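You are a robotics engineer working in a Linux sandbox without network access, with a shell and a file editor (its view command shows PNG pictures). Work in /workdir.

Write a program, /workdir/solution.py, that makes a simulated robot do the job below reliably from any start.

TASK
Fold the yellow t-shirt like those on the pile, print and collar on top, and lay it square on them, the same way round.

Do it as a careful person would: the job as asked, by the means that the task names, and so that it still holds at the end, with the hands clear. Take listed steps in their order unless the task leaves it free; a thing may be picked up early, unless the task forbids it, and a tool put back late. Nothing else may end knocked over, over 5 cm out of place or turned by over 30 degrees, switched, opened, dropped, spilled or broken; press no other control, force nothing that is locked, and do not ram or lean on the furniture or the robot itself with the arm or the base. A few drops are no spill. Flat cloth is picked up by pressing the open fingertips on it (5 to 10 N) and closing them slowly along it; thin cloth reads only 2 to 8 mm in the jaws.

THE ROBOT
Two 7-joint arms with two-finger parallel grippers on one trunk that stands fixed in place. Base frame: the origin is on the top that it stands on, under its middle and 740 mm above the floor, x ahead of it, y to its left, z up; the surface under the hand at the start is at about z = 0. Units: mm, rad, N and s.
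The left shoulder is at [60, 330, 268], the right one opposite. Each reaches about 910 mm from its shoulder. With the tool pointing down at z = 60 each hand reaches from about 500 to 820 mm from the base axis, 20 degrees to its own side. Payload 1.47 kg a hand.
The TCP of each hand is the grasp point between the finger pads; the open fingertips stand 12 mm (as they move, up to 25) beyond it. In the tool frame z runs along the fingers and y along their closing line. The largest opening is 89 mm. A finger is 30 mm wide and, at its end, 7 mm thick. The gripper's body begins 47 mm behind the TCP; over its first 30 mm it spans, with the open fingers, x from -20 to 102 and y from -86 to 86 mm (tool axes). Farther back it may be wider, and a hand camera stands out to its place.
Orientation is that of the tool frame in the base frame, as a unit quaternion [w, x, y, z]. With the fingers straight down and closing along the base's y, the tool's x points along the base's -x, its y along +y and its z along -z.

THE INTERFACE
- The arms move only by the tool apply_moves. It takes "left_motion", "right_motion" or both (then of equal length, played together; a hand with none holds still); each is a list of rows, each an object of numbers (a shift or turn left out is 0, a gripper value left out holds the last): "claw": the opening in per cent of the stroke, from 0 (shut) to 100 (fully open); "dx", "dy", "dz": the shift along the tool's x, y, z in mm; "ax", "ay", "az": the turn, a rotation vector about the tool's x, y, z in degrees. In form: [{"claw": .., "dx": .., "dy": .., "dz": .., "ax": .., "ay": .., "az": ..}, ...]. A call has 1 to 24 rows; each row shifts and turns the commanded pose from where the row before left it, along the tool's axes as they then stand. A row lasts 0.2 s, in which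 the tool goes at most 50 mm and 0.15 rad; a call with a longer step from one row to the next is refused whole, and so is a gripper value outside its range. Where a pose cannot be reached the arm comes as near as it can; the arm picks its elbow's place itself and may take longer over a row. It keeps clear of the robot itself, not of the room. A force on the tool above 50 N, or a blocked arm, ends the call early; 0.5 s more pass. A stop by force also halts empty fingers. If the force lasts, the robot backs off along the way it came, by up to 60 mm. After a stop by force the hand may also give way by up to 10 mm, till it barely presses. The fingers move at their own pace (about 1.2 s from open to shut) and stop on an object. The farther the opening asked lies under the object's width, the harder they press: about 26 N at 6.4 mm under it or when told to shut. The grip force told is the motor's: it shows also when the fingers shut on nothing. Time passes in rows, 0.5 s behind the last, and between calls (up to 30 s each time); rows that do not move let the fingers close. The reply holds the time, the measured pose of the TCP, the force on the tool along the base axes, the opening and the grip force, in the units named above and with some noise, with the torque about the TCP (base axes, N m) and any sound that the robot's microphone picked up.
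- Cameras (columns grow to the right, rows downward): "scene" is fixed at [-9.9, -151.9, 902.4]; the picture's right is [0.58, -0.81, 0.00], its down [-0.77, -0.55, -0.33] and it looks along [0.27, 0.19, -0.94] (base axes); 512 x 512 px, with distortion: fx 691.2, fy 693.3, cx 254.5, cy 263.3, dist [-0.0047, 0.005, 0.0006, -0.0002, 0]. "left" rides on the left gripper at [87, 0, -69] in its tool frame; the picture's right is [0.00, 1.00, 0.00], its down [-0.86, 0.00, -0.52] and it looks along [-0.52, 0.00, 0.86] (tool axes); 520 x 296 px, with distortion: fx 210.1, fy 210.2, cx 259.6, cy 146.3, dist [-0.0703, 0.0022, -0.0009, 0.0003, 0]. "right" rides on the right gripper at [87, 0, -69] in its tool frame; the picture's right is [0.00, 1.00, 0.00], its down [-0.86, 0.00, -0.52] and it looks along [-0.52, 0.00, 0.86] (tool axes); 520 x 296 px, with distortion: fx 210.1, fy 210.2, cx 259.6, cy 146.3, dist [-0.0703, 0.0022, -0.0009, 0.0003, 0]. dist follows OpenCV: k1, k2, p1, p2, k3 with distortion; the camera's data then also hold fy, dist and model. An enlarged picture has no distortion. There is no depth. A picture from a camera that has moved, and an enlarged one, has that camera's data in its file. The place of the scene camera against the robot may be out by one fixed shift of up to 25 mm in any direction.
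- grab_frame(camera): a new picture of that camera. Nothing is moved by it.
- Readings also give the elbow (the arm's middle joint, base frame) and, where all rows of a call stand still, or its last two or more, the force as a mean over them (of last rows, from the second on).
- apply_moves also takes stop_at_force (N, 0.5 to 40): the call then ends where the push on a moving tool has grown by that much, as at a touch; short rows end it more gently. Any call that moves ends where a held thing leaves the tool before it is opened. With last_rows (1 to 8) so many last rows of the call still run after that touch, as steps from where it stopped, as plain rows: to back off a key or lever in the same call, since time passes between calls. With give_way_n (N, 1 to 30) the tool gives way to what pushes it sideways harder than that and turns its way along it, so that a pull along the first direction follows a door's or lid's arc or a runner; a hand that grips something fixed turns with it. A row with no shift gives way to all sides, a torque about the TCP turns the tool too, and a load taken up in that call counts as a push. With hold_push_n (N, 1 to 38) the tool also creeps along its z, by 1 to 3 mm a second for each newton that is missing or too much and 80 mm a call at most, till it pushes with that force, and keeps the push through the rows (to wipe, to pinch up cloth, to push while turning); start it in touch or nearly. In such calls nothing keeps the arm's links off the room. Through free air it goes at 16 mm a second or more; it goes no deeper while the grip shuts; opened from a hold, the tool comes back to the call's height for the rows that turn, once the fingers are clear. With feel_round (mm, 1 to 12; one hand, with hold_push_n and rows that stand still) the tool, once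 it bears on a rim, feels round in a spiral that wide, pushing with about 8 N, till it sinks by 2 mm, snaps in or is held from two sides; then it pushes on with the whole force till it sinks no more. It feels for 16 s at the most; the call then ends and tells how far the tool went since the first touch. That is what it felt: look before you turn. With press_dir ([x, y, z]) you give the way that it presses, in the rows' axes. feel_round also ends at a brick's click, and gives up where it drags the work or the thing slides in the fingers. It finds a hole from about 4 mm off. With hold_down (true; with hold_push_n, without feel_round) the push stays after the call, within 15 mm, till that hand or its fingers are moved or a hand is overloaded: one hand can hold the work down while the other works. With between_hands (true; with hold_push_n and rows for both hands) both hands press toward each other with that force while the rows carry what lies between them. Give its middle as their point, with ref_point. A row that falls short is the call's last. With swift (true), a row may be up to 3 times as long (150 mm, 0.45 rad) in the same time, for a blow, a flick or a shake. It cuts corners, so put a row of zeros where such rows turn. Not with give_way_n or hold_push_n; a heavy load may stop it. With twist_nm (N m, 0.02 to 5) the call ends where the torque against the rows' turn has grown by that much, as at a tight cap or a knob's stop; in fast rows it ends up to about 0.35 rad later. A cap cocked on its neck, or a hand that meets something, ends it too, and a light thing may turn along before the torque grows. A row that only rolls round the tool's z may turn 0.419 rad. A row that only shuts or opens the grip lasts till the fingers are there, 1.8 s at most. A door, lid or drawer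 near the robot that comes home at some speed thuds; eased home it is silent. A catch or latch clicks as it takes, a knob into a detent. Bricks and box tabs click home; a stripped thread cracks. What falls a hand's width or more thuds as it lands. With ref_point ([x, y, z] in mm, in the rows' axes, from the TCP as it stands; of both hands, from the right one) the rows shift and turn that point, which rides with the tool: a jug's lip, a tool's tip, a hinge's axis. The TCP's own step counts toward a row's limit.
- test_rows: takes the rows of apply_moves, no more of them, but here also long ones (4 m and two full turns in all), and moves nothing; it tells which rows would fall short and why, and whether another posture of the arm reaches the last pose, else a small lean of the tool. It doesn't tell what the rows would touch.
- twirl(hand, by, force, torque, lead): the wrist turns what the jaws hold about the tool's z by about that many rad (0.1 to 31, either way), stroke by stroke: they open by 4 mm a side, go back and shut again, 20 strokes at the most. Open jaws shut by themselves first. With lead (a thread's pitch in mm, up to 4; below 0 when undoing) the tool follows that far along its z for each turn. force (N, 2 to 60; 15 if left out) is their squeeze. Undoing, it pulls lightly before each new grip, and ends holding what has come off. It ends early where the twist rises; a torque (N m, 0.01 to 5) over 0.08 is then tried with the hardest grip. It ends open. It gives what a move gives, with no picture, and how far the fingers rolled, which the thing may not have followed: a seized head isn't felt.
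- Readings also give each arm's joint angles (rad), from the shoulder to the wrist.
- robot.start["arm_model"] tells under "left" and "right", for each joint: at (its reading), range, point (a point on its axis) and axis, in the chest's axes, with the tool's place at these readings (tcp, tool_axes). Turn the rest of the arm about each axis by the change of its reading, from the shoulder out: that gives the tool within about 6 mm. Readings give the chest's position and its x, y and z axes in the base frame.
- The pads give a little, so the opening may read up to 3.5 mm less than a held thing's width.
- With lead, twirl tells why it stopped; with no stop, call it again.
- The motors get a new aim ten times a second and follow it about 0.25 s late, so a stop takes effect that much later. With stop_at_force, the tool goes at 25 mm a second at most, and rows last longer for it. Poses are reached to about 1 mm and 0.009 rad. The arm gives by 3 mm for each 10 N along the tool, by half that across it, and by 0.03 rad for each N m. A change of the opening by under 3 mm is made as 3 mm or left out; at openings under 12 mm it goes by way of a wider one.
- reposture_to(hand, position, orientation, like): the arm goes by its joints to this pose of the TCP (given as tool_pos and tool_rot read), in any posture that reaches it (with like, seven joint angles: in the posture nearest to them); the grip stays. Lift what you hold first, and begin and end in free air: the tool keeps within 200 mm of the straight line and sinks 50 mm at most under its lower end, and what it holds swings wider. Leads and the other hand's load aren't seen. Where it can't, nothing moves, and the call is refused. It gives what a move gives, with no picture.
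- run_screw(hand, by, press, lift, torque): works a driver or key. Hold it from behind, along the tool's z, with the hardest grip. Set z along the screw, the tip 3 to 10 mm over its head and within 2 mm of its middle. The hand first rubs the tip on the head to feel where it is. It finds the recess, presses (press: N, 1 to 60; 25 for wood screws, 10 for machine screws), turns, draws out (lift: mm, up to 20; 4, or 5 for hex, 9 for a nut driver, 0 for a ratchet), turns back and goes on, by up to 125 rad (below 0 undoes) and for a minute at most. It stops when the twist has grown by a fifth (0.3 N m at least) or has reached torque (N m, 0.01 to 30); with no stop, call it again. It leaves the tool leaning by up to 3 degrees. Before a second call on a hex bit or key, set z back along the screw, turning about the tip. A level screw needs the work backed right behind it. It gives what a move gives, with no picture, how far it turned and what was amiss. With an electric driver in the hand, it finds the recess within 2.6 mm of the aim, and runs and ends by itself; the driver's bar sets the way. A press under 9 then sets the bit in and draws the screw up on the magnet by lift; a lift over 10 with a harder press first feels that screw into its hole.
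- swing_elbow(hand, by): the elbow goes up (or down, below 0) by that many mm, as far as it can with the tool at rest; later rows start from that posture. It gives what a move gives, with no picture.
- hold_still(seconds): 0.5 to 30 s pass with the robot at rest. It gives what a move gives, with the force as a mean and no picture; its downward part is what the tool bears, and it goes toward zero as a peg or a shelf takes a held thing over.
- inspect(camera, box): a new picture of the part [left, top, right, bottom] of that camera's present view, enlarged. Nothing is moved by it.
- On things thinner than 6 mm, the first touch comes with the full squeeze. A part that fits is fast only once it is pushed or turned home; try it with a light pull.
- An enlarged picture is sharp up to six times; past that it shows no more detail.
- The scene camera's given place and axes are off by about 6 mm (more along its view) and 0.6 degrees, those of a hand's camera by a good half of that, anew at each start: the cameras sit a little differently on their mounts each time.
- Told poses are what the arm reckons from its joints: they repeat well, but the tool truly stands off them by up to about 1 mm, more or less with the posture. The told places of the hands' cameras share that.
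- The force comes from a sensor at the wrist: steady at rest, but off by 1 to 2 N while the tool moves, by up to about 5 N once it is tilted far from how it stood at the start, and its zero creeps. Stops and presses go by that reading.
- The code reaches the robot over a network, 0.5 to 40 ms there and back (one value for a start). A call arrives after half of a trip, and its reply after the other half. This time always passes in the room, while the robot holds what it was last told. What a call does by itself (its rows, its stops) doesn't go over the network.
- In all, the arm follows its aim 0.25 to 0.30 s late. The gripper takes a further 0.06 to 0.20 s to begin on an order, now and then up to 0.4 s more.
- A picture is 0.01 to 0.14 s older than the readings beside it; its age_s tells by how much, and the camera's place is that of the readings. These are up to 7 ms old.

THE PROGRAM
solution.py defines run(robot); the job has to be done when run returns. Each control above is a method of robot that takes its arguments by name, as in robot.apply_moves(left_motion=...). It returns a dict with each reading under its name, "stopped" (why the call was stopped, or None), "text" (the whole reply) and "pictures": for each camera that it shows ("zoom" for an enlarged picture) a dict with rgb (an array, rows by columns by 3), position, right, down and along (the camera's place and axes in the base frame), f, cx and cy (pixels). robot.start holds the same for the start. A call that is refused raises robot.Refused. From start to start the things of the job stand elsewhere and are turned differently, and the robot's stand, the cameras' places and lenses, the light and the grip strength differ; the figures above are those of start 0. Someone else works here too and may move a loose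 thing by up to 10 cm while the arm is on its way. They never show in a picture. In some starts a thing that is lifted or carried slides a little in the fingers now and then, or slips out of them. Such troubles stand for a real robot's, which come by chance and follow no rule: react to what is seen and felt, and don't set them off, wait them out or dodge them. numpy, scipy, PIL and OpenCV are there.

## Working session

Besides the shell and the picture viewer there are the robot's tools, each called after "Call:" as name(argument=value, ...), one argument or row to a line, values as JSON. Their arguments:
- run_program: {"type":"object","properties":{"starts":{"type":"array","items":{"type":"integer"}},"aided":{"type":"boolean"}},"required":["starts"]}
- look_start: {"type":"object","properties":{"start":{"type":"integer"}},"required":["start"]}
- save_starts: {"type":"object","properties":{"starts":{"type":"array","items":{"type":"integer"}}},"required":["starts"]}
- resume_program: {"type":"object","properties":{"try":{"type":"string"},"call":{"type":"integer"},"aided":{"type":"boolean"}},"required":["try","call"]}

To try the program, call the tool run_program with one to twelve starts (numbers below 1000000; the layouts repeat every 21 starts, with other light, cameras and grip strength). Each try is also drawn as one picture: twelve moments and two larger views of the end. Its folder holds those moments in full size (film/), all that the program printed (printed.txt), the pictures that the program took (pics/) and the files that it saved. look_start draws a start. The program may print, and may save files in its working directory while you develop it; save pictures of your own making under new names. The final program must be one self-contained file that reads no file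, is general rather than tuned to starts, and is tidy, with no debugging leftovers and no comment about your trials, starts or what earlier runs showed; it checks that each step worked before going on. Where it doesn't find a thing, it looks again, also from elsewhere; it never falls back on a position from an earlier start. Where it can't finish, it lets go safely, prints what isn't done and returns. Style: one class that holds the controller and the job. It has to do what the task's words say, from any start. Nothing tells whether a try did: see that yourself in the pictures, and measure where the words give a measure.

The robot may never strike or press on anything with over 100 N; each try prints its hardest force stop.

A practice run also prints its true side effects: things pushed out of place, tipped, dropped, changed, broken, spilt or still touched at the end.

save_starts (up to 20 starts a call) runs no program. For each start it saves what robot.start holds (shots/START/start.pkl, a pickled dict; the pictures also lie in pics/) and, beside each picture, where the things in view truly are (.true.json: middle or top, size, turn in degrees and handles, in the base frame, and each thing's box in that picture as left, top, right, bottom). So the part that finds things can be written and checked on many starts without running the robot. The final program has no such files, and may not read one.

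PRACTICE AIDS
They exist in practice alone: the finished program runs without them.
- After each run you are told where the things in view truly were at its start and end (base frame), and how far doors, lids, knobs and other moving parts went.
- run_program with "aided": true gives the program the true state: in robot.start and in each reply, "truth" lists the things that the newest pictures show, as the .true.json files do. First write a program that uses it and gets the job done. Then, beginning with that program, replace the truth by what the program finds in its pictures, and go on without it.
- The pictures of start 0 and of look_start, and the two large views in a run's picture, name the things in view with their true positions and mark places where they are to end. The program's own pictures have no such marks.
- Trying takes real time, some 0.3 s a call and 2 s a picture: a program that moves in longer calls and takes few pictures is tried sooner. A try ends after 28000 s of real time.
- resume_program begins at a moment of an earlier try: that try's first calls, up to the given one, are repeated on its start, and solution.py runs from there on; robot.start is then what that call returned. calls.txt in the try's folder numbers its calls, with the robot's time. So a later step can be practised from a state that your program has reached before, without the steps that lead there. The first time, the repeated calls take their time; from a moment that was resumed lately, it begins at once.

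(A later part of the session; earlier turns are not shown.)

View /workdir/tmp/sc0.png

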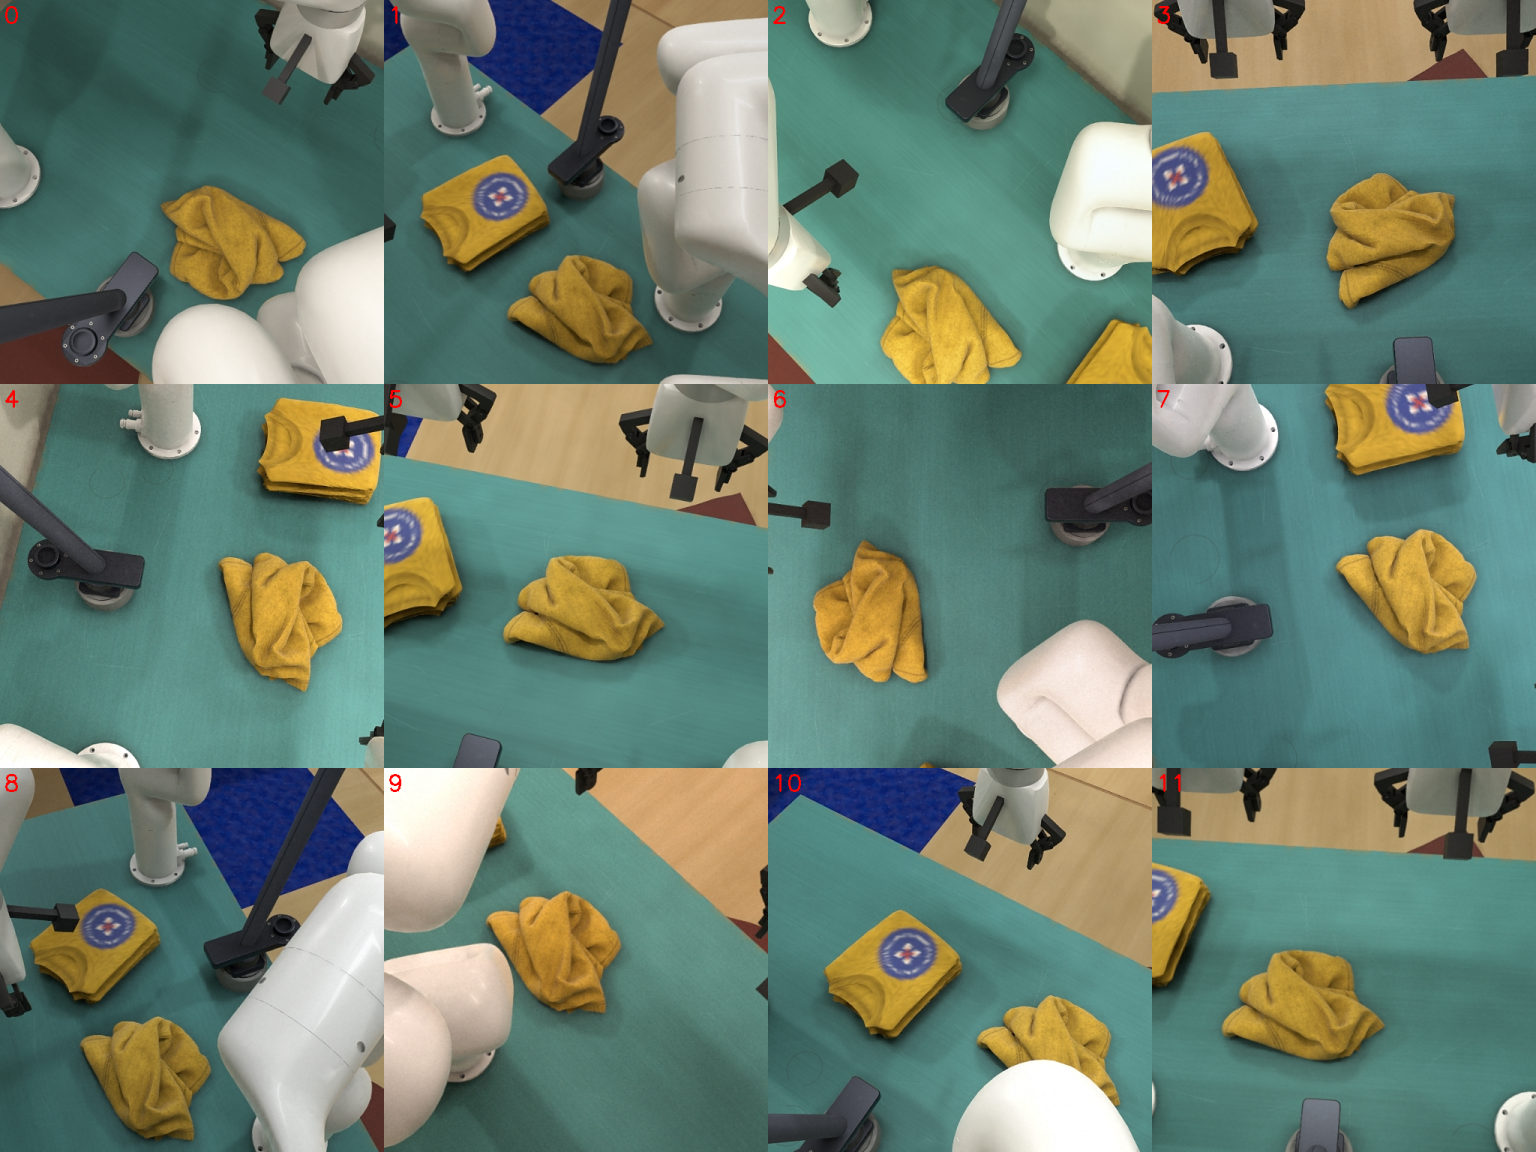

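View /workdir/tmp/sc1.png

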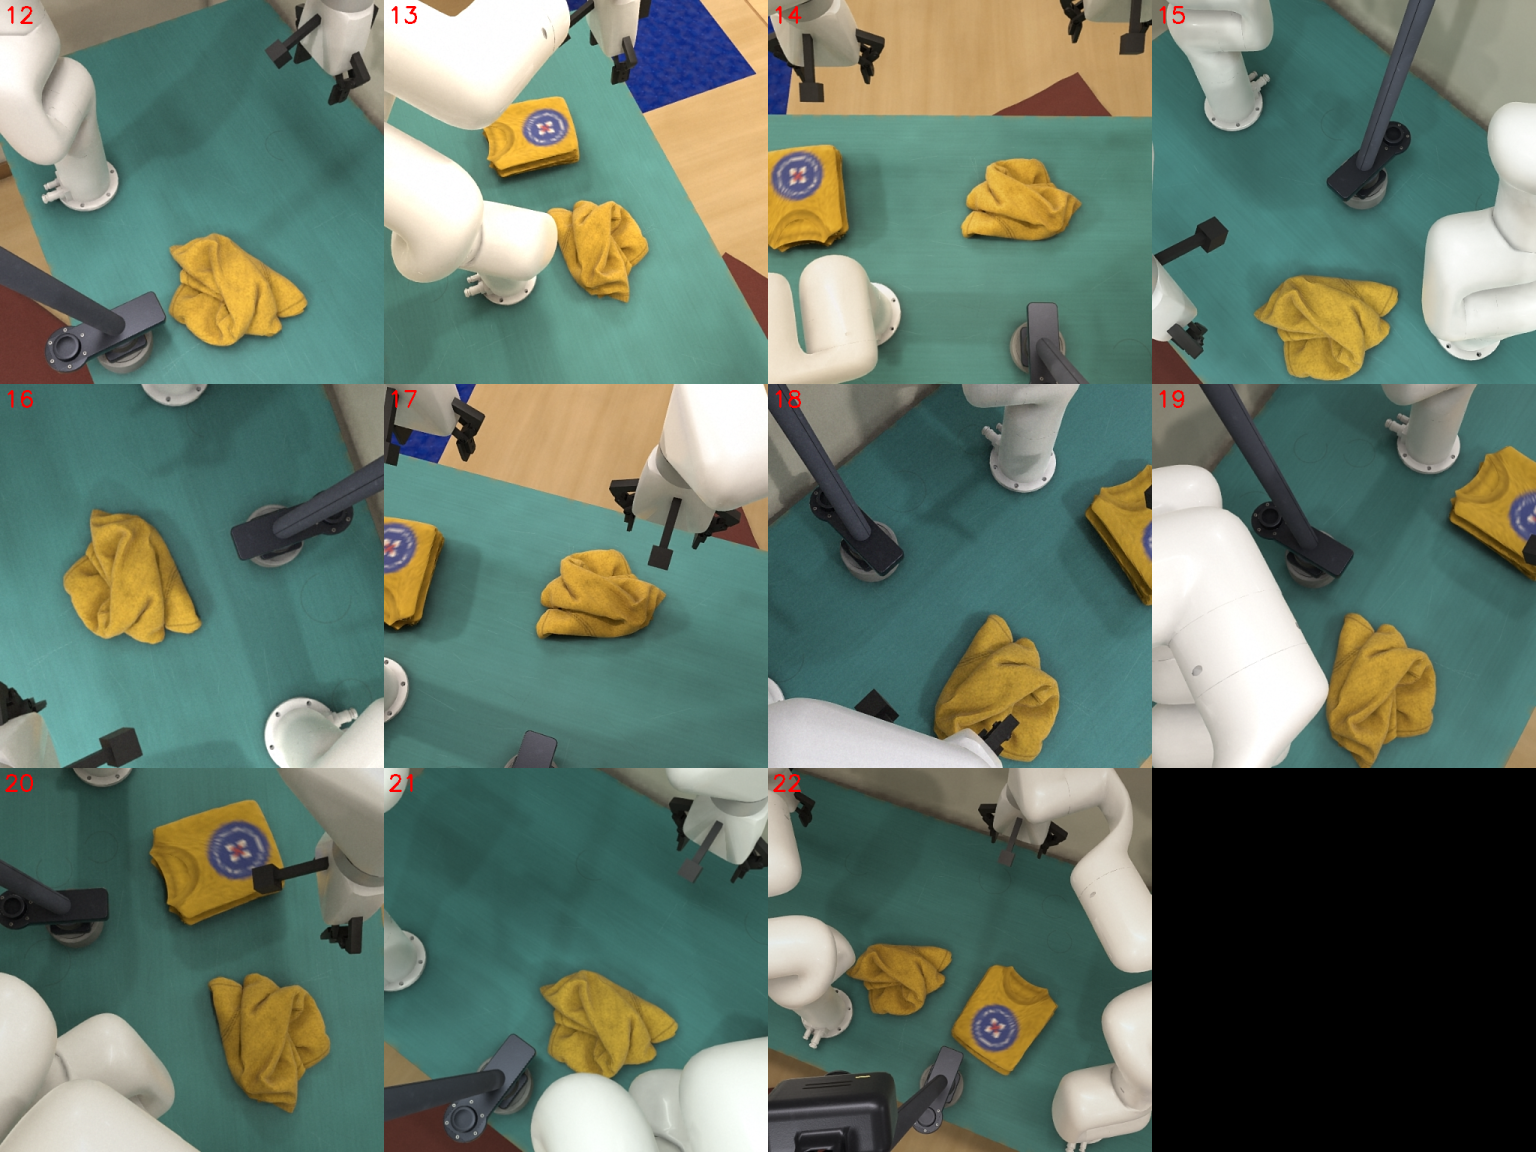

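```bash
cd /workdir; cat > solution.py <<'E'
import numpy as np, time, os, pickle
from scipy.spatial.transform import Rotation as Rot

def quat(q): return Rot.from_quat([q[1],q[2],q[3],q[0]])
def down(yaw, tilt=0):
    # camera side towards yaw
    R0=Rot.from_matrix(np.array([[1,0,0],[0,-1,0],[0,0,-1.]]))
    return Rot.from_euler('z',yaw,degrees=True)*R0*Rot.from_euler('y',tilt,degrees=True)

class J:
    def __init__(s,r): s.r=r; s.s=r.start
    def pose(s,h): return np.array(s.s[h+'_tool_pos']),quat(s.s[h+'_tool_rot'])
    def go(s,**t):
        n=1
        for h,(p,R) in t.items():
            p0,R0=s.pose(h)
            n=max(n,int(np.ceil(max(np.linalg.norm(p-p0)/48,(R0.inv()*R).magnitude()/.145))))
        rows={}
        for h,(p,R) in t.items():
            p0,R0=s.pose(h); rv=(R0.inv()*R).as_rotvec()/n; L=[]
            for i in range(n):
                d=R0.inv().apply((np.array(p)-p0)/n)
                a=np.degrees(rv)
                L.append(dict(dx=d[0],dy=d[1],dz=d[2],ax=a[0],ay=a[1],az=a[2]))
                R0=R0*Rot.from_rotvec(rv)
            rows[h+'_motion']=L
        for i in range(0,n,24):
            t0=time.time()
            s.s=s.r.apply_moves(**{k:v[i:i+24] for k,v in rows.items()})
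            print('call',time.time()-t0,list(s.s['pictures']),s.s['text'])
def run(robot):
    print(os.getcwd(),os.listdir('.'),os.path.exists('/workdir/shots'),dir(robot))
    j=J(robot)
    print(robot.start.get('truth'))
    j.go(left=(np.array([420,200,560]),down(180,-31)),right=(np.array([420,-200,560]),down(180,-31)))
    for c in ('left','right','scene'):
        t0=time.time();r=robot.grab_frame(camera=c);print(time.time()-t0,r['text'],r.keys())
    t0=time.time();r=robot.inspect(camera='left',box=[0,0,260,148]);print(time.time()-t0,r['text'],{k:(v if k!='rgb' else v.shape) for k,v in r['pictures']['zoom'].items()})
    t0=time.time();r=robot.inspect(camera='left',box=[0,0,520,296]);print(time.time()-t0,r['text'],{k:(v if k!='rgb' else v.shape) for k,v in r['pictures']['zoom'].items()})
    t0=time.time();r=robot.inspect(camera='scene',box=[200,220,420,420]);print(time.time()-t0,r['text'],{k:(v if k!='rgb' else v.shape) for k,v in r['pictures']['zoom'].items()})
    print(r.get('truth'))
E
```

```text
(no output)
```

Call:
run_program(
  starts=[0],
  aided=true,
)

```text
start 0: the program ran to its end; ended at 2 s after 7 calls; force stops 0; side effects: none; picture: runs/004_start0/film.png
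truly, at the start (base frame, mm): yellow t-shirt middle [197.0, -81.0, 26.0], its own corners (two of the hem, then the upper outer ends) [[213.0, -91.0, 1.0], [191.0, -28.0, 1.0], [176.0, 11.0, 5.0], [248.0, -166.0, 1.0]], the middle of its top edge [218.0, 32.0, 1.0], 24% lying open; folded yellow t-shirt middle [265.0, -425.0, 52.0], turned -96.0 degrees; folded yellow t-shirt middle [270.0, -424.0, 31.0], turned -95.0 degrees; folded yellow t-shirt middle [264.0, -432.0, 10.0], turned -97.0 degrees
truly, at the end (base frame, mm): yellow t-shirt middle [197.0, -81.0, 26.0], its own corners (two of the hem, then the upper outer ends) [[213.0, -91.0, 1.0], [191.0, -28.0, 1.0], [176.0, 11.0, 5.0], [248.0, -166.0, 1.0]], the middle of its top edge [218.0, 32.0, 1.0], 24% lying open
: [189.0, 229.0, 21.0], 'yaw': -97.0, 'tilt': 0, 'foot_top_z': [-2.0, 22.0]}]
call 2.028407335281372 [] t: 2.2
left_tool_pos: [420.4, 200.7, 559.6]
left_tool_rot: [0.265, -0.002, 0.964, 0.0]
left_wrist_force: [0.3, 0.9, 0.1]
left_wrist_torque: [-0.12, 0.05, -0.06]
left_opening: 88.9
left_finger_force: 0.0
left_joint angles: [0.635, -0.51, -0.079, 1.733, -0.316, 1.454, -2.618]
left_elbow: [-16.1, 391.1, 549.0]
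right_tool_pos: [420.0, -200.1, 561.0]
right_tool_rot: [0.267, 0.002, 0.964, 0.001]
right_wrist_force: [0.2, -0.3, -1.1]
right_wrist_torque: [0.03, -0.08, 0.01]
right_opening: 88.9
right_finger_force: 0.0
right_joint angles: [-0.932, -0.836, 0.585, 1.703, 0.621, 1.593, 2.948]
right_elbow: [-29.0, -161.9, 496.9]
left joints allow a turn about the tool's z of: [0.524, -6.283]
right joints allow a turn about the tool's z of: [0.349, -6.283]
chest position: [-0.2, 0.1, 268.1]
chest axes: [[1.0, 0.0001, 0.0], [-0.0001, 1.0, 0.0], [0.0, 0.0, 1.0]]
0.7639029026031494 taken dict_keys(['stopped', 'text', 'taken', 'truth', 'pictures'])
0.5583596229553223 taken dict_keys(['stopped', 'text', 'taken', 'truth', 'pictures'])
0.8097105026245117 taken dict_keys(['stopped', 'text', 'taken', 'truth', 'pictures'])
0.46471190452575684 1.60 times; it has an f, cx and cy of its own {'position': array([310.2, 201.9, 575.4]), 'right': array([-3.9e-03,  1.0e+00,  5.0e-04]), 'down': array([0.4714, 0.0014, 0.8819]), 'along': array([ 0.8819,  0.0036, -0.4715]), 'f': 337.2, 'cx': 519.3, 'cy': 291.2, 'age_s': 0.126, 'rgb': (295, 520, 3)}
0.5138764381408691 0.79 times; it has an f, cx and cy of its own {'position': array([310.2, 201.8, 575.3]), 'right': array([-3.9e-03,  1.0e+00,  6.0e-04]), 'down': array([0.4714, 0.0013, 0.8819]), 'along': array([ 0.8819,  0.0037, -0.4714]), 'f': 166.8, 'cx': 260.1, 'cy': 144.3, 'age_s': 0.133, 'rgb': (295, 520, 3)}
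0.7030274868011475 2.33 times; it has an f, cx and cy of its own {'position': array([  -9.9, -151.9,  902.4]), 'right': array([ 0.5822, -0.813 ,  0.    ]), 'down': array([-0.7673, -0.5495, -0.3305]), 'along': array([ 0.2687,  0.1924, -0.9438]), 'f': 1608.1, 'cx': 126.6, 'cy': 124.5, 'age_s': 0.131, 'rgb': (512, 512, 3)}
[{'name': 'yellow t-shirt', 'centre': [197.0, -81.0, 26.0], 'corners': [[277.0, -189.0, 7.0], [251.0, 20.0, 8.0], [94.0, -25.0, 5.0], [121.0, -147.0, 31.0]], 'top_z': 73.0, 'own_corners': [[213.0, -91.0, 1.0], [191.0, -28.0, 1.0], [176.0, 11.0, 5.0], [248.0, -166.0, 1.0]], 'lies_open': 0.24, 'neck': [218.0, 32.0, 1.0]}]
```

```bash
cd /workdir; ls -R runs | head -60
```

```text
runs:
002_start1
004_start0

runs/002_start1:
pics

runs/002_start1/pics:
000_left.json
000_left.png
000_right.json
000_right.png
000_scene.json
000_scene.png

runs/004_start0:
calls.txt
film
film.png
pics
printed.txt
solution.py

runs/004_start0/film:
00_0s.png
01_0s.png
02_0s.png
03_2s.png
04_2s.png
05_2s.png
06_2s.png
07_2s.png
08_2s.png
09_2s.png
10_2s.png
11_2s.png

runs/004_start0/pics:
000_left.json
000_left.png
000_right.json
000_right.png
000_scene.json
000_scene.png
002_left.json
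002_left.png
003_right.json
003_right.png
004_scene.json
004_scene.png
005_zoom.json
005_zoom.png
006_zoom.json
006_zoom.png
007_zoom.json
007_zoom.png
```

```bash
cd /workdir/runs/004_start0; head -c 1500 printed.txt; cat calls.txt | cut -c1-300
```

```text
/workdir/runs/004_start0 ['.link', 'solution.py', 'printed.txt', 'pics'] True ['Refused', '__class__', '__delattr__', '__dict__', '__dir__', '__doc__', '__eq__', '__firstlineno__', '__format__', '__ge__', '__getattr__', '__getattribute__', '__getstate__', '__gt__', '__hash__', '__init__', '__init_subclass__', '__le__', '__lt__', '__module__', '__ne__', '__new__', '__reduce__', '__reduce_ex__', '__repr__', '__setattr__', '__sizeof__', '__static_attributes__', '__str__', '__subclasshook__', '__weakref__', '_answer', '_n', 'start']
[{'name': 'yellow t-shirt', 'centre': [197.0, -81.0, 26.0], 'corners': [[277.0, -189.0, 7.0], [251.0, 20.0, 8.0], [94.0, -25.0, 5.0], [121.0, -147.0, 31.0]], 'top_z': 73.0, 'own_corners': [[213.0, -91.0, 1.0], [191.0, -28.0, 1.0], [176.0, 11.0, 5.0], [248.0, -166.0, 1.0]], 'lies_open': 0.24, 'neck': [218.0, 32.0, 1.0]}, {'name': 'folded yellow t-shirt', 'centre': [265.0, -425.0, 52.0], 'size': [189.0, 229.0, 21.0], 'yaw': -96.0, 'tilt': 0, 'foot_top_z': [42.0, 62.0]}, {'name': 'folded yellow t-shirt', 'centre': [270.0, -424.0, 31.0], 'size': [189.0, 229.0, 21.0], 'yaw': -95.0, 'tilt': 0, 'foot_top_z': [18.0, 43.0]}, {'name': 'folded yellow t-shirt', 'centre': [264.0, -432.0, 10.0], 'size': [189.0, 229.0, 21.0], 'yaw': -97.0, 'tilt': 0, 'foot_top_z': [-2.0, 22.0]}]
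call 2.028407335281372 [] t: 2.2
left_tool_pos: [420.4, 200.7, 559.6]
left_tool_rot: [0.265, -0.002, 0.964, 0.0]
left_wrist_force: [0.3, 0.9, 0.1]
left_wrist_torque: [-0.12, 0.05, -0.06]
lef1 2.2 s apply_moves
2 2.2 s grab_frame
3 2.3 s grab_frame
4 2.3 s grab_frame
5 2.4 s inspect
6 2.4 s inspect
7 2.5 s inspect
```

View /workdir/runs/004_start0/film.png

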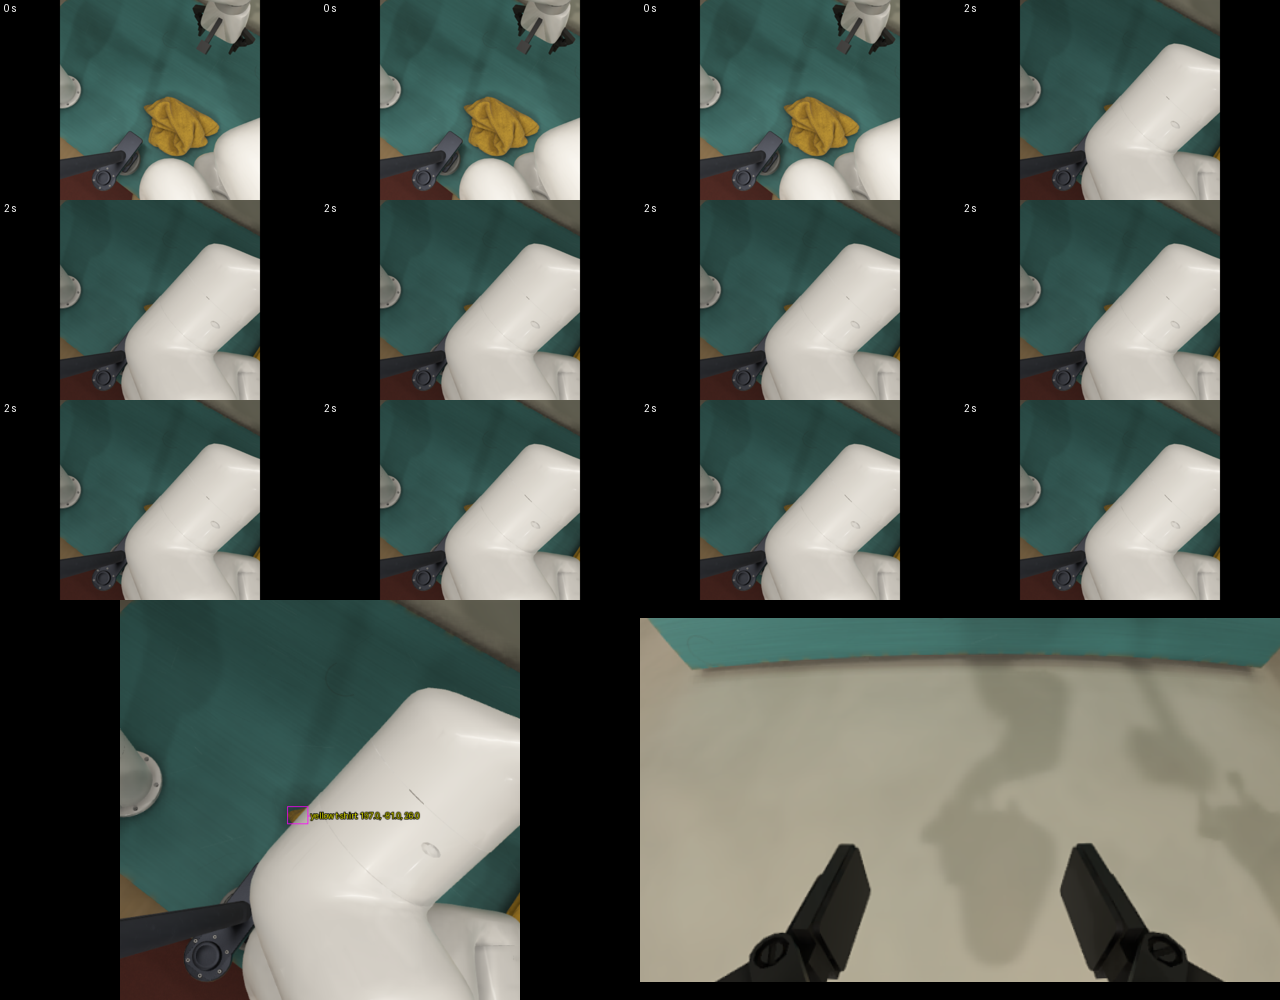

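```bash
cd /workdir; mkdir -p dev; cat > dev/cam.py <<'E'
import numpy as np, cv2, json
from PIL import Image
def project(p,P):
    d=np.asarray(P,float)-np.asarray(p['position'])
    z=d@np.asarray(p['along']); zz=np.where(z>1,z,np.nan)
    x=d@np.asarray(p['right'])/zz; y=d@np.asarray(p['down'])/zz
    if 'dist' in p:
        k1,k2,p1,p2,k3=p['dist']; r=x*x+y*y; g=1+k1*r+k2*r*r+k3*r**3
        g=np.where(r<4,g,np.nan)
        x,y=x*g+2*p1*x*y+p2*(r+2*x*x), y*g+p1*(r+2*y*y)+2*p2*x*y
    return np.stack([p['cx']+p['f']*x,p['cy']+p.get('fy',p['f'])*y],-1)
def ortho(p,x0=-200,x1=900,y0=-1000,y1=1000,res=2,z=0):
    xs=np.arange(x1,x0,-res); ys=np.arange(y1,y0,-res)
    X,Y=np.meshgrid(xs,ys,indexing='ij')
    uv=np.nan_to_num(project(p,np.stack([X,Y,X*0+z],-1)),nan=-9).astype(np.float32)
    im=cv2.remap(p['rgb'],uv[...,0],uv[...,1],cv2.INTER_LINEAR)
    h,w=p['rgb'].shape[:2]
    return im,(uv[...,0]>0)&(uv[...,0]<w-1)&(uv[...,1]>0)&(uv[...,1]<h-1)
def load(path):
    p=json.load(open(path[:-4]+'.json')); p['rgb']=np.array(Image.open(path).convert('RGB')); return p
E
python3 - <<'E'
import sys;sys.path.insert(0,'dev')
from cam import *
import pickle
ims=[]
for i in range(21):
    s=pickle.load(open(f'shots/{i}/start.pkl','rb'))
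    out=None
    for c in ('scene','left','right'):
        im,m=ortho(s['pictures'][c],y0=-1100,y1=1300,res=5)
        if c!='scene':
            q=dict(s['pictures'][c]);q['rgb']=q['rgb']
        if out is None: out=im;mm=m
        else: out[m&~mm]=im[m&~mm];mm|=m
    for x in range(0,900,200): cv2.line(out,(0,(900-x)//5),(8,(900-x)//5),(255,0,0),1)
    for y in (330,-330,0): cv2.circle(out,((1300-y)//5,(900-60)//5),10,(255,0,0),1)
    cv2.putText(out,str(i),(15,30),0,1,(255,0,0),2)
    ims.append(out)
Image.fromarray(np.vstack([np.hstack(ims[3*r:3*r+3]) for r in range(7)])).save('tmp/a.png')
E
```

```text
(no output)
```

View /workdir/tmp/a.png

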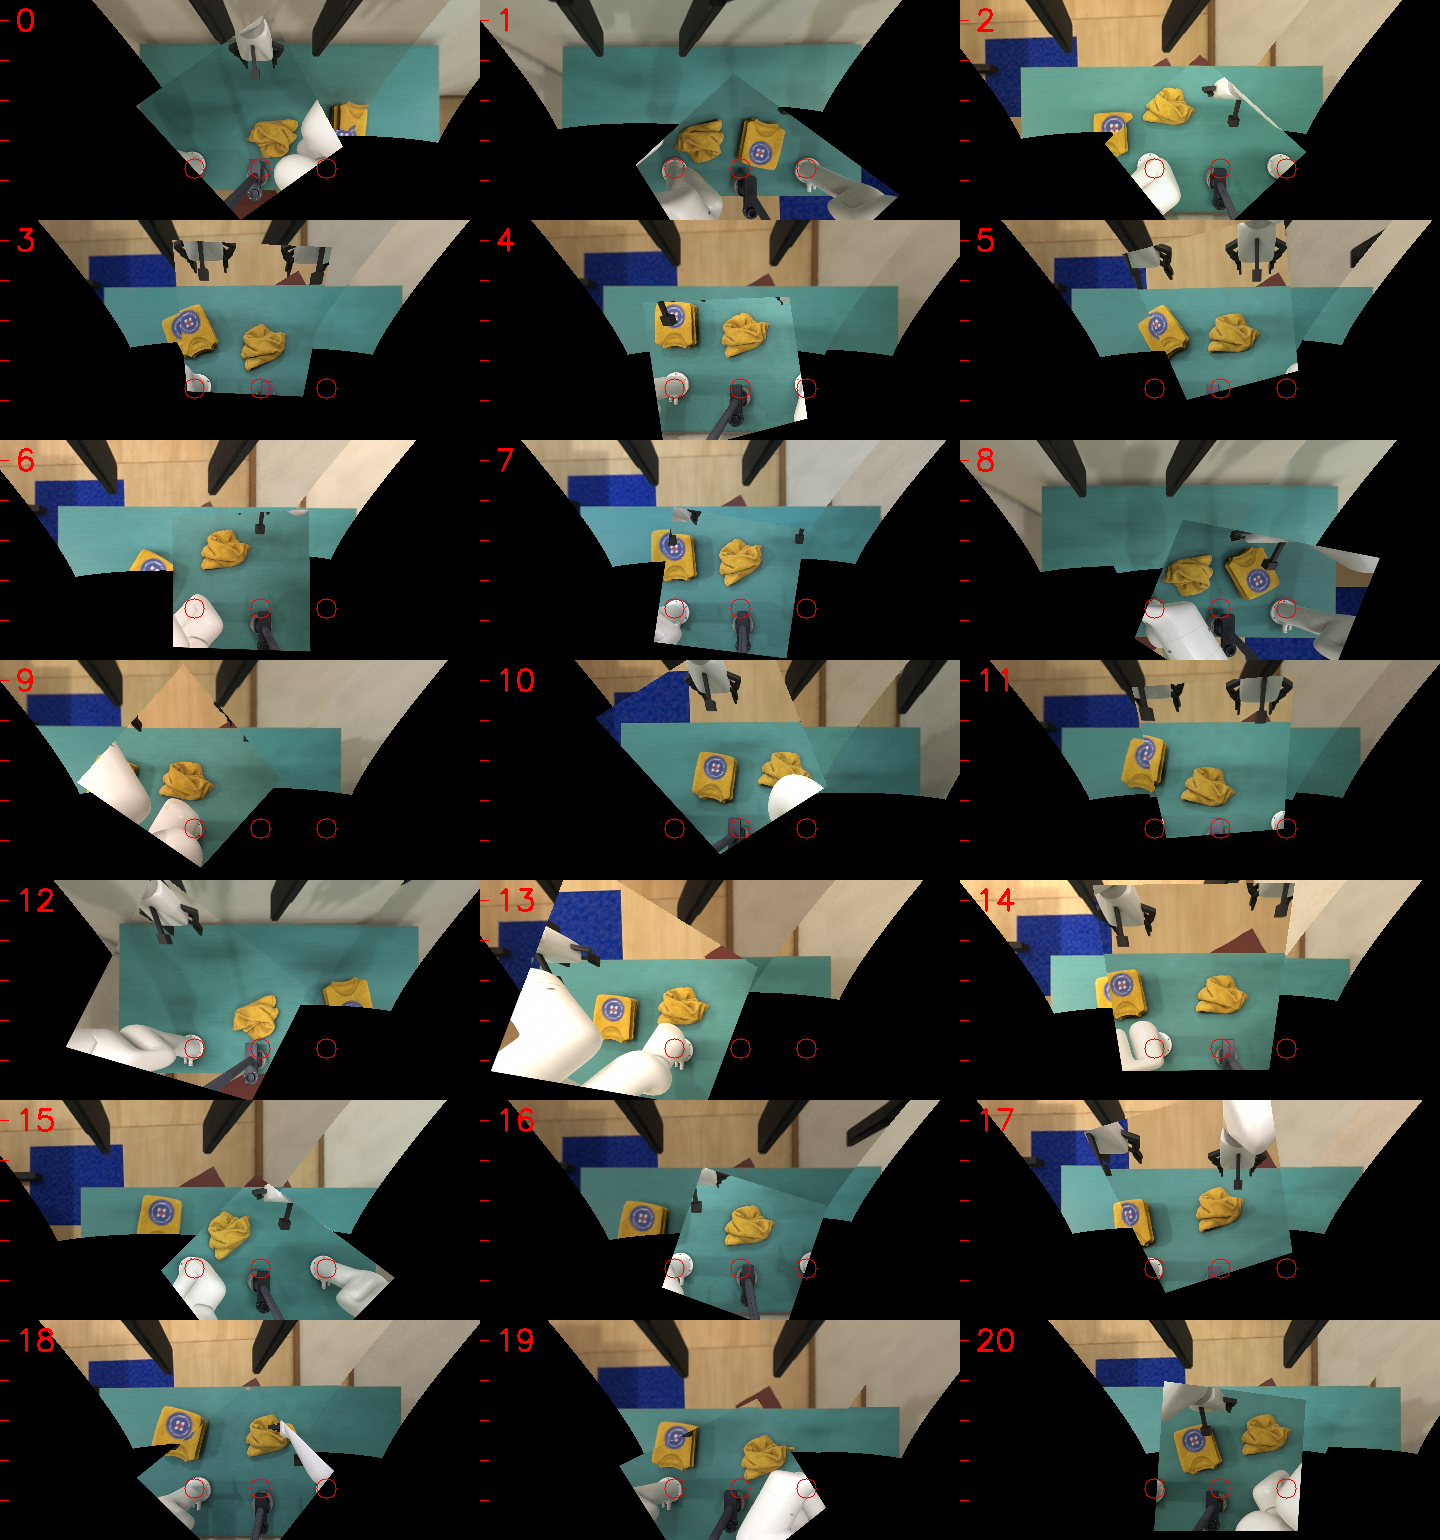

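```bash
cd /workdir; cat > dev/lib.py <<'E'
import numpy as np, time, os, pickle, cv2
from scipy.spatial.transform import Rotation as Rot
from cam import *
A=lambda *a: np.array(a,float)
def quat(q): return Rot.from_quat([q[1],q[2],q[3],q[0]])
R0=Rot.from_matrix(np.array([[1,0,0],[0,-1,0],[0,0,-1.]]))
def ori(yaw,tilt=0,roll=0):
    "tool x (camera side) heads to yaw; fingers lean toward it by tilt; roll about the fingers"
    return Rot.from_euler('z',yaw,degrees=True)*R0*Rot.from_euler('y',tilt,degrees=True)*Rot.from_euler('z',roll,degrees=True)
SH={'left':A(60,330,268),'right':A(60,-330,268)}
class J:
    def __init__(s,r):
        s.r=r; s.s=r.start; s.t0=time.time(); s.truth=r.start.get('truth')
        if 'left_tool_pos' not in s.s: s.s=r.hold_still(seconds=.5)
    def pose(s,h): return np.array(s.s[h+'_tool_pos']),quat(s.s[h+'_tool_rot'])
    def log(s,tag=''):
        q=s.s
        print(f"[{time.time()-s.t0:.0f}s t={q['t']}] {tag}",q['stopped'] or '',*[f"{h[0]}:{q[h+'_tool_pos']} F{q[h+'_wrist_force']} o{q[h+'_opening']} g{q[h+'_finger_force']}" for h in ('left','right')],flush=True)
        extra=[l for l in q['text'].split('\n') if not l.startswith(('left_','right_','chest','t:')) and 'joints allow' not in l]
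        if extra: print('     ',extra)
    def play(s,paths,tag='',**kw):
        "paths: hand -> list of (p,R,claw)"
        n=max(len(v) for v in paths.values())
        rows={}
        for h,L in paths.items():
            p0,Ra=s.pose(h); out=[]
            L=list(L)+[L[-1]]*(n-len(L))
            for p,R,c in L:
                d=Ra.inv().apply(p-p0); a=np.degrees((Ra.inv()*R).as_rotvec())
                row=dict(dx=d[0],dy=d[1],dz=d[2],ax=a[0],ay=a[1],az=a[2])
                if c is not None: row['claw']=c
                out.append({k:float(v) for k,v in row.items()}); p0,Ra=p,R
            rows[h+'_motion']=out
        for i in range(0,n,24):
            s.s=s.r.apply_moves(**{k:v[i:i+24] for k,v in rows.items()},**kw); s.log(tag)
            if s.s['stopped']: break
        return s.s
    def go(s,*legs,step=48,tag='',kw={},**t):
        "legs: dicts hand -> (p,R[,claw])"
        legs=list(legs)+([t] if t else [])
        hands={h for l in legs for h in l if h in SH}
        cur={h:s.pose(h) for h in hands}; paths={h:[] for h in hands}
        for l in legs:
            n=l.get('n',1); st=l.get('step',step); tg={}
            for h in hands:
                v=l.get(h,(None,None)); p=cur[h][0] if v[0] is None else np.array(v[0],float); R=cur[h][1] if v[1] is None else v[1]
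                tg[h]=(p,R,v[2] if len(v)>2 else None)
                n=max(n,int(np.ceil(max(np.linalg.norm(p-cur[h][0])/st,(cur[h][1].inv()*R).magnitude()/(.44 if kw.get('swift') else .145)))))
            for h,(p,R,c) in tg.items():
                p0,Ra=cur[h]; rv=(Ra.inv()*R).as_rotvec()
                for i in range(1,n+1): paths[h].append((p0+(p-p0)*i/n,Ra*Rot.from_rotvec(rv*i/n),c))
                cur[h]=(p,R)
        return s.play(paths,tag,**kw)
    def pic(s,c):
        r=s.r.grab_frame(camera=c); s.truth=r.get('truth',s.truth); return r['pictures'][c]
    def zoom(s,c,box):
        r=s.r.inspect(camera=c,box=[int(b) for b in box]); s.truth=r.get('truth',s.truth); return r['pictures']['zoom']
    def shirt(s):
        return [t for t in s.truth if t['name']=='yellow t-shirt'][0]
    def jump(s,h,p,R,like=None):
        q=R.as_quat(); kw={} if like is None else dict(like=list(like))
        s.s=s.r.reposture_to(hand=h,position=[float(v) for v in p],orientation=[float(q[3]),float(q[0]),float(q[1]),float(q[2])],**kw); s.log('jump'); print(s.s[h+'_joint angles'])
E
cat > solution.py <<'E'
import sys; sys.path.insert(0,'/workdir/dev')
from lib import *
def run(robot):
    j=J(robot)
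    j.go(dict(left=((400,300,450),ori(-100)),right=((400,-200,450),ori(100))),dict(left=((400,330,520),ori(-40,31)),right=((380,-20,520),ori(0,31))))
    print(j.s['text'])
    j.pic('left');j.pic('right');j.zoom('right',[200,110,320,230]);j.zoom('left',[190,110,330,250])
    j.go(right=((306,-7,100),ori(45),60))
    j.pic('right')
    j.go(right=((306,-7,30),None),step=10,kw=dict(stop_at_force=5))
    j.go(right=(None,None,0))
    j.pic('right')
    j.go(right=((350,-50,650),None),left=((350,420,350),ori(-90,120-61)))
    j.pic('left');j.pic('scene');j.pic('right')
    print(j.truth)
E
```

```text
(no output)
```

Call:
run_program(
  starts=[4],
  aided=true,
)

```text
start 4: the program ran to its end; ended at 17 s after 14 calls; force stops 0; side effects: kid tee is still touched; picture: runs/005_start4/film.png
truly, at the start (base frame, mm): yellow t-shirt middle [306.0, -7.0, 26.0], its own corners (two of the hem, then the upper outer ends) [[288.0, -4.0, 1.0], [331.0, -55.0, 1.0], [358.0, -87.0, 5.0], [229.0, 54.0, 1.0]], the middle of its top edge [326.0, -121.0, 1.0], 24% lying open; folded yellow t-shirt middle [351.0, 310.0, 52.0], turned 89.0 degrees; folded yellow t-shirt middle [344.0, 305.0, 31.0], turned 90.0 degrees; folded yellow t-shirt middle [351.0, 314.0, 10.0], turned 88.0 degrees
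truly, at the end (base frame, mm): yellow t-shirt middle [345.0, -44.0, 459.0], its own corners (two of the hem, then the upper outer ends) [[366.0, -15.0, 319.0], [393.0, -46.0, 315.0], [342.0, -64.0, 359.0], [281.0, -14.0, 409.0]], the middle of its top edge [363.0, -126.0, 449.0], 15% lying open; folded yellow t-shirt middle [351.0, 310.0, 52.0], turned 89.0 degrees; folded yellow t-shirt middle [344.0, 305.0, 31.0], turned 90.0 degrees; folded yellow t-shirt middle [351.0, 314.0, 10.0], turned 88.0 degrees
0.33, 0.251]
left_wrist_force: [0.0, 0.1, 0.2]
left_wrist_torque: [0.0, 0.03, 0.0]
left_opening: 88.8
left_finger_force: 0.1
left_joint angles: [0.168, -0.648, -0.253, 1.911, 0.216, 1.464, -0.745]
left_elbow: [-71.9, 366.0, 531.9]
right_tool_pos: [379.7, -19.8, 519.1]
right_tool_rot: [0.0, 0.963, 0.0, 0.269]
right_wrist_force: [0.1, -0.3, 0.1]
right_wrist_torque: [0.04, 0.01, 0.0]
right_opening: 88.8
right_finger_force: 0.1
right_joint angles: [0.764, -0.279, 0.185, 1.649, -0.389, 1.443, 0.937]
right_elbow: [31.1, -345.0, 563.8]
left joints allow a turn about the tool's z of: [3.491, -4.189]
right joints allow a turn about the tool's z of: [2.269, -4.014]
chest position: [0.0, 0.1, 268.0]
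chest axes: [[1.0, 0.0, 0.0], [0.0, 1.0, 0.0], [0.0, 0.0, 1.0]]
[12s t=7.7]   l:[399.5, 329.8, 520.3] F[0.1, 0.0, 0.0] o88.8 g0.1 r:[304.9, -8.3, 100.5] F[0.4, -0.3, 0.1] o52.8 g0.1
[41s t=11.1]  stopped in row 8 (right hand): the force on the tool changed by as much as was asked; the commanded pose now lies on the row's line, as far along as the tool got l:[399.5, 329.8, 520.2] F[-0.1, 0.0, -0.2] o88.8 g0.0 r:[307.0, -6.0, 42.0] F[-0.2, -0.8, 3.8] o53.1 g0.1
      ["stopped in row 8 (right hand): the force on the tool changed by as much as was asked; the commanded pose now lies on the row's line, as far along as the tool got"]
[67s t=13.2]   l:[399.5, 329.8, 520.2] F[0.0, 0.1, 0.0] o88.8 g0.0 r:[306.6, -5.6, 42.5] F[-0.7, -0.2, 3.9] o6.3 g19.1
[94s t=16.6]   l:[353.5, 413.2, 363.1] F[0.4, 0.5, 0.0] o88.8 g0.1 r:[346.3, -44.0, 579.6] F[-0.3, 0.1, -0.3] o6.3 g18.9
      ['right hand out of reach, approached as far as the arm can: row 12 (row 12: the arm is stretched; short by 22.0 mm and 0.0 rad)']
[{'name': 'yellow t-shirt', 'centre': [345.0, -44.0, 459.0], 'corners': [[271.0, -99.0, 465.0], [347.0, -154.0, 462.0], [422.0, -7.0, 338.0], [380.0, 45.0, 361.0]], 'top_z': 575.0, 'own_corners': [[366.0, -15.0, 319.0], [393.0, -46.0, 315.0], [342.0, -64.0, 359.0], [282.0, -14.0, 409.0]], 'lies_open': 0.15, 'neck': [363.0, -126.0, 449.0]}, {'name': 'folded yellow t-shirt', 'centre': [351.0, 310.0, 52.0], 'size': [189.0, 229.0, 21.0], 'yaw': 89.0, 'tilt': 0, 'foot_top_z': [42.0, 62.0]}, {'name': 'folded yellow t-shirt', 'centre': [344.0, 305.0, 31.0], 'size': [189.0, 229.0, 21.0], 'yaw': 90.0, 'tilt': 0, 'foot_top_z': [18.0, 43.0]}, {'name': 'folded yellow t-shirt', 'centre': [351.0, 314.0, 10.0], 'size': [189.0, 229.0, 21.0], 'yaw': 88.0, 'tilt': 0, 'foot_top_z': [-2.0, 22.0]}]
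```

```bash
cd /workdir; cat > dev/sheet.py <<'E'
import sys,glob,cv2,numpy as np,os
from PIL import Image
def sheet(files,out,cols=3,w=520,h=None):
    ims=[]
    for f in files:
        im=np.array(Image.open(f).convert('RGB')) if isinstance(f,str) else f
        s=w/im.shape[1]
        if h: s=min(s,h/im.shape[0])
        im=cv2.resize(im,None,fx=s,fy=s,interpolation=cv2.INTER_AREA)
        if isinstance(f,str): cv2.putText(im,os.path.basename(f)[:-4],(3,14),0,.5,(255,0,0),1)
        ims.append(im)
    rows=[]
    for i in range(0,len(ims),cols):
        r=ims[i:i+cols]; H=max(a.shape[0] for a in r); row=np.zeros((H,w*cols,3),np.uint8)
        for k,a in enumerate(r): row[:a.shape[0],k*w:k*w+min(w,a.shape[1])]=a[:,:w]
        rows.append(row)
    Image.fromarray(np.vstack(rows)).save(out)
if __name__=='__main__':
    run=sorted(glob.glob('/workdir/runs/*'))[-1] if sys.argv[1]=='last' else glob.glob('/workdir/runs/%s_*'%sys.argv[1])[0]
    pat=sys.argv[2] if len(sys.argv)>2 else 'pics/*'
    fs=[f for f in sorted(glob.glob(run+'/'+pat)) if f.endswith(('.png','.jpg')) and not os.path.basename(f).startswith('000_')]
    sheet(fs,'/workdir/tmp/a.png',int(sys.argv[3]) if len(sys.argv)>3 else 3,int(sys.argv[4]) if len(sys.argv)>4 else 520)
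E
python3 dev/sheet.py last
```

```text
(no output)
```

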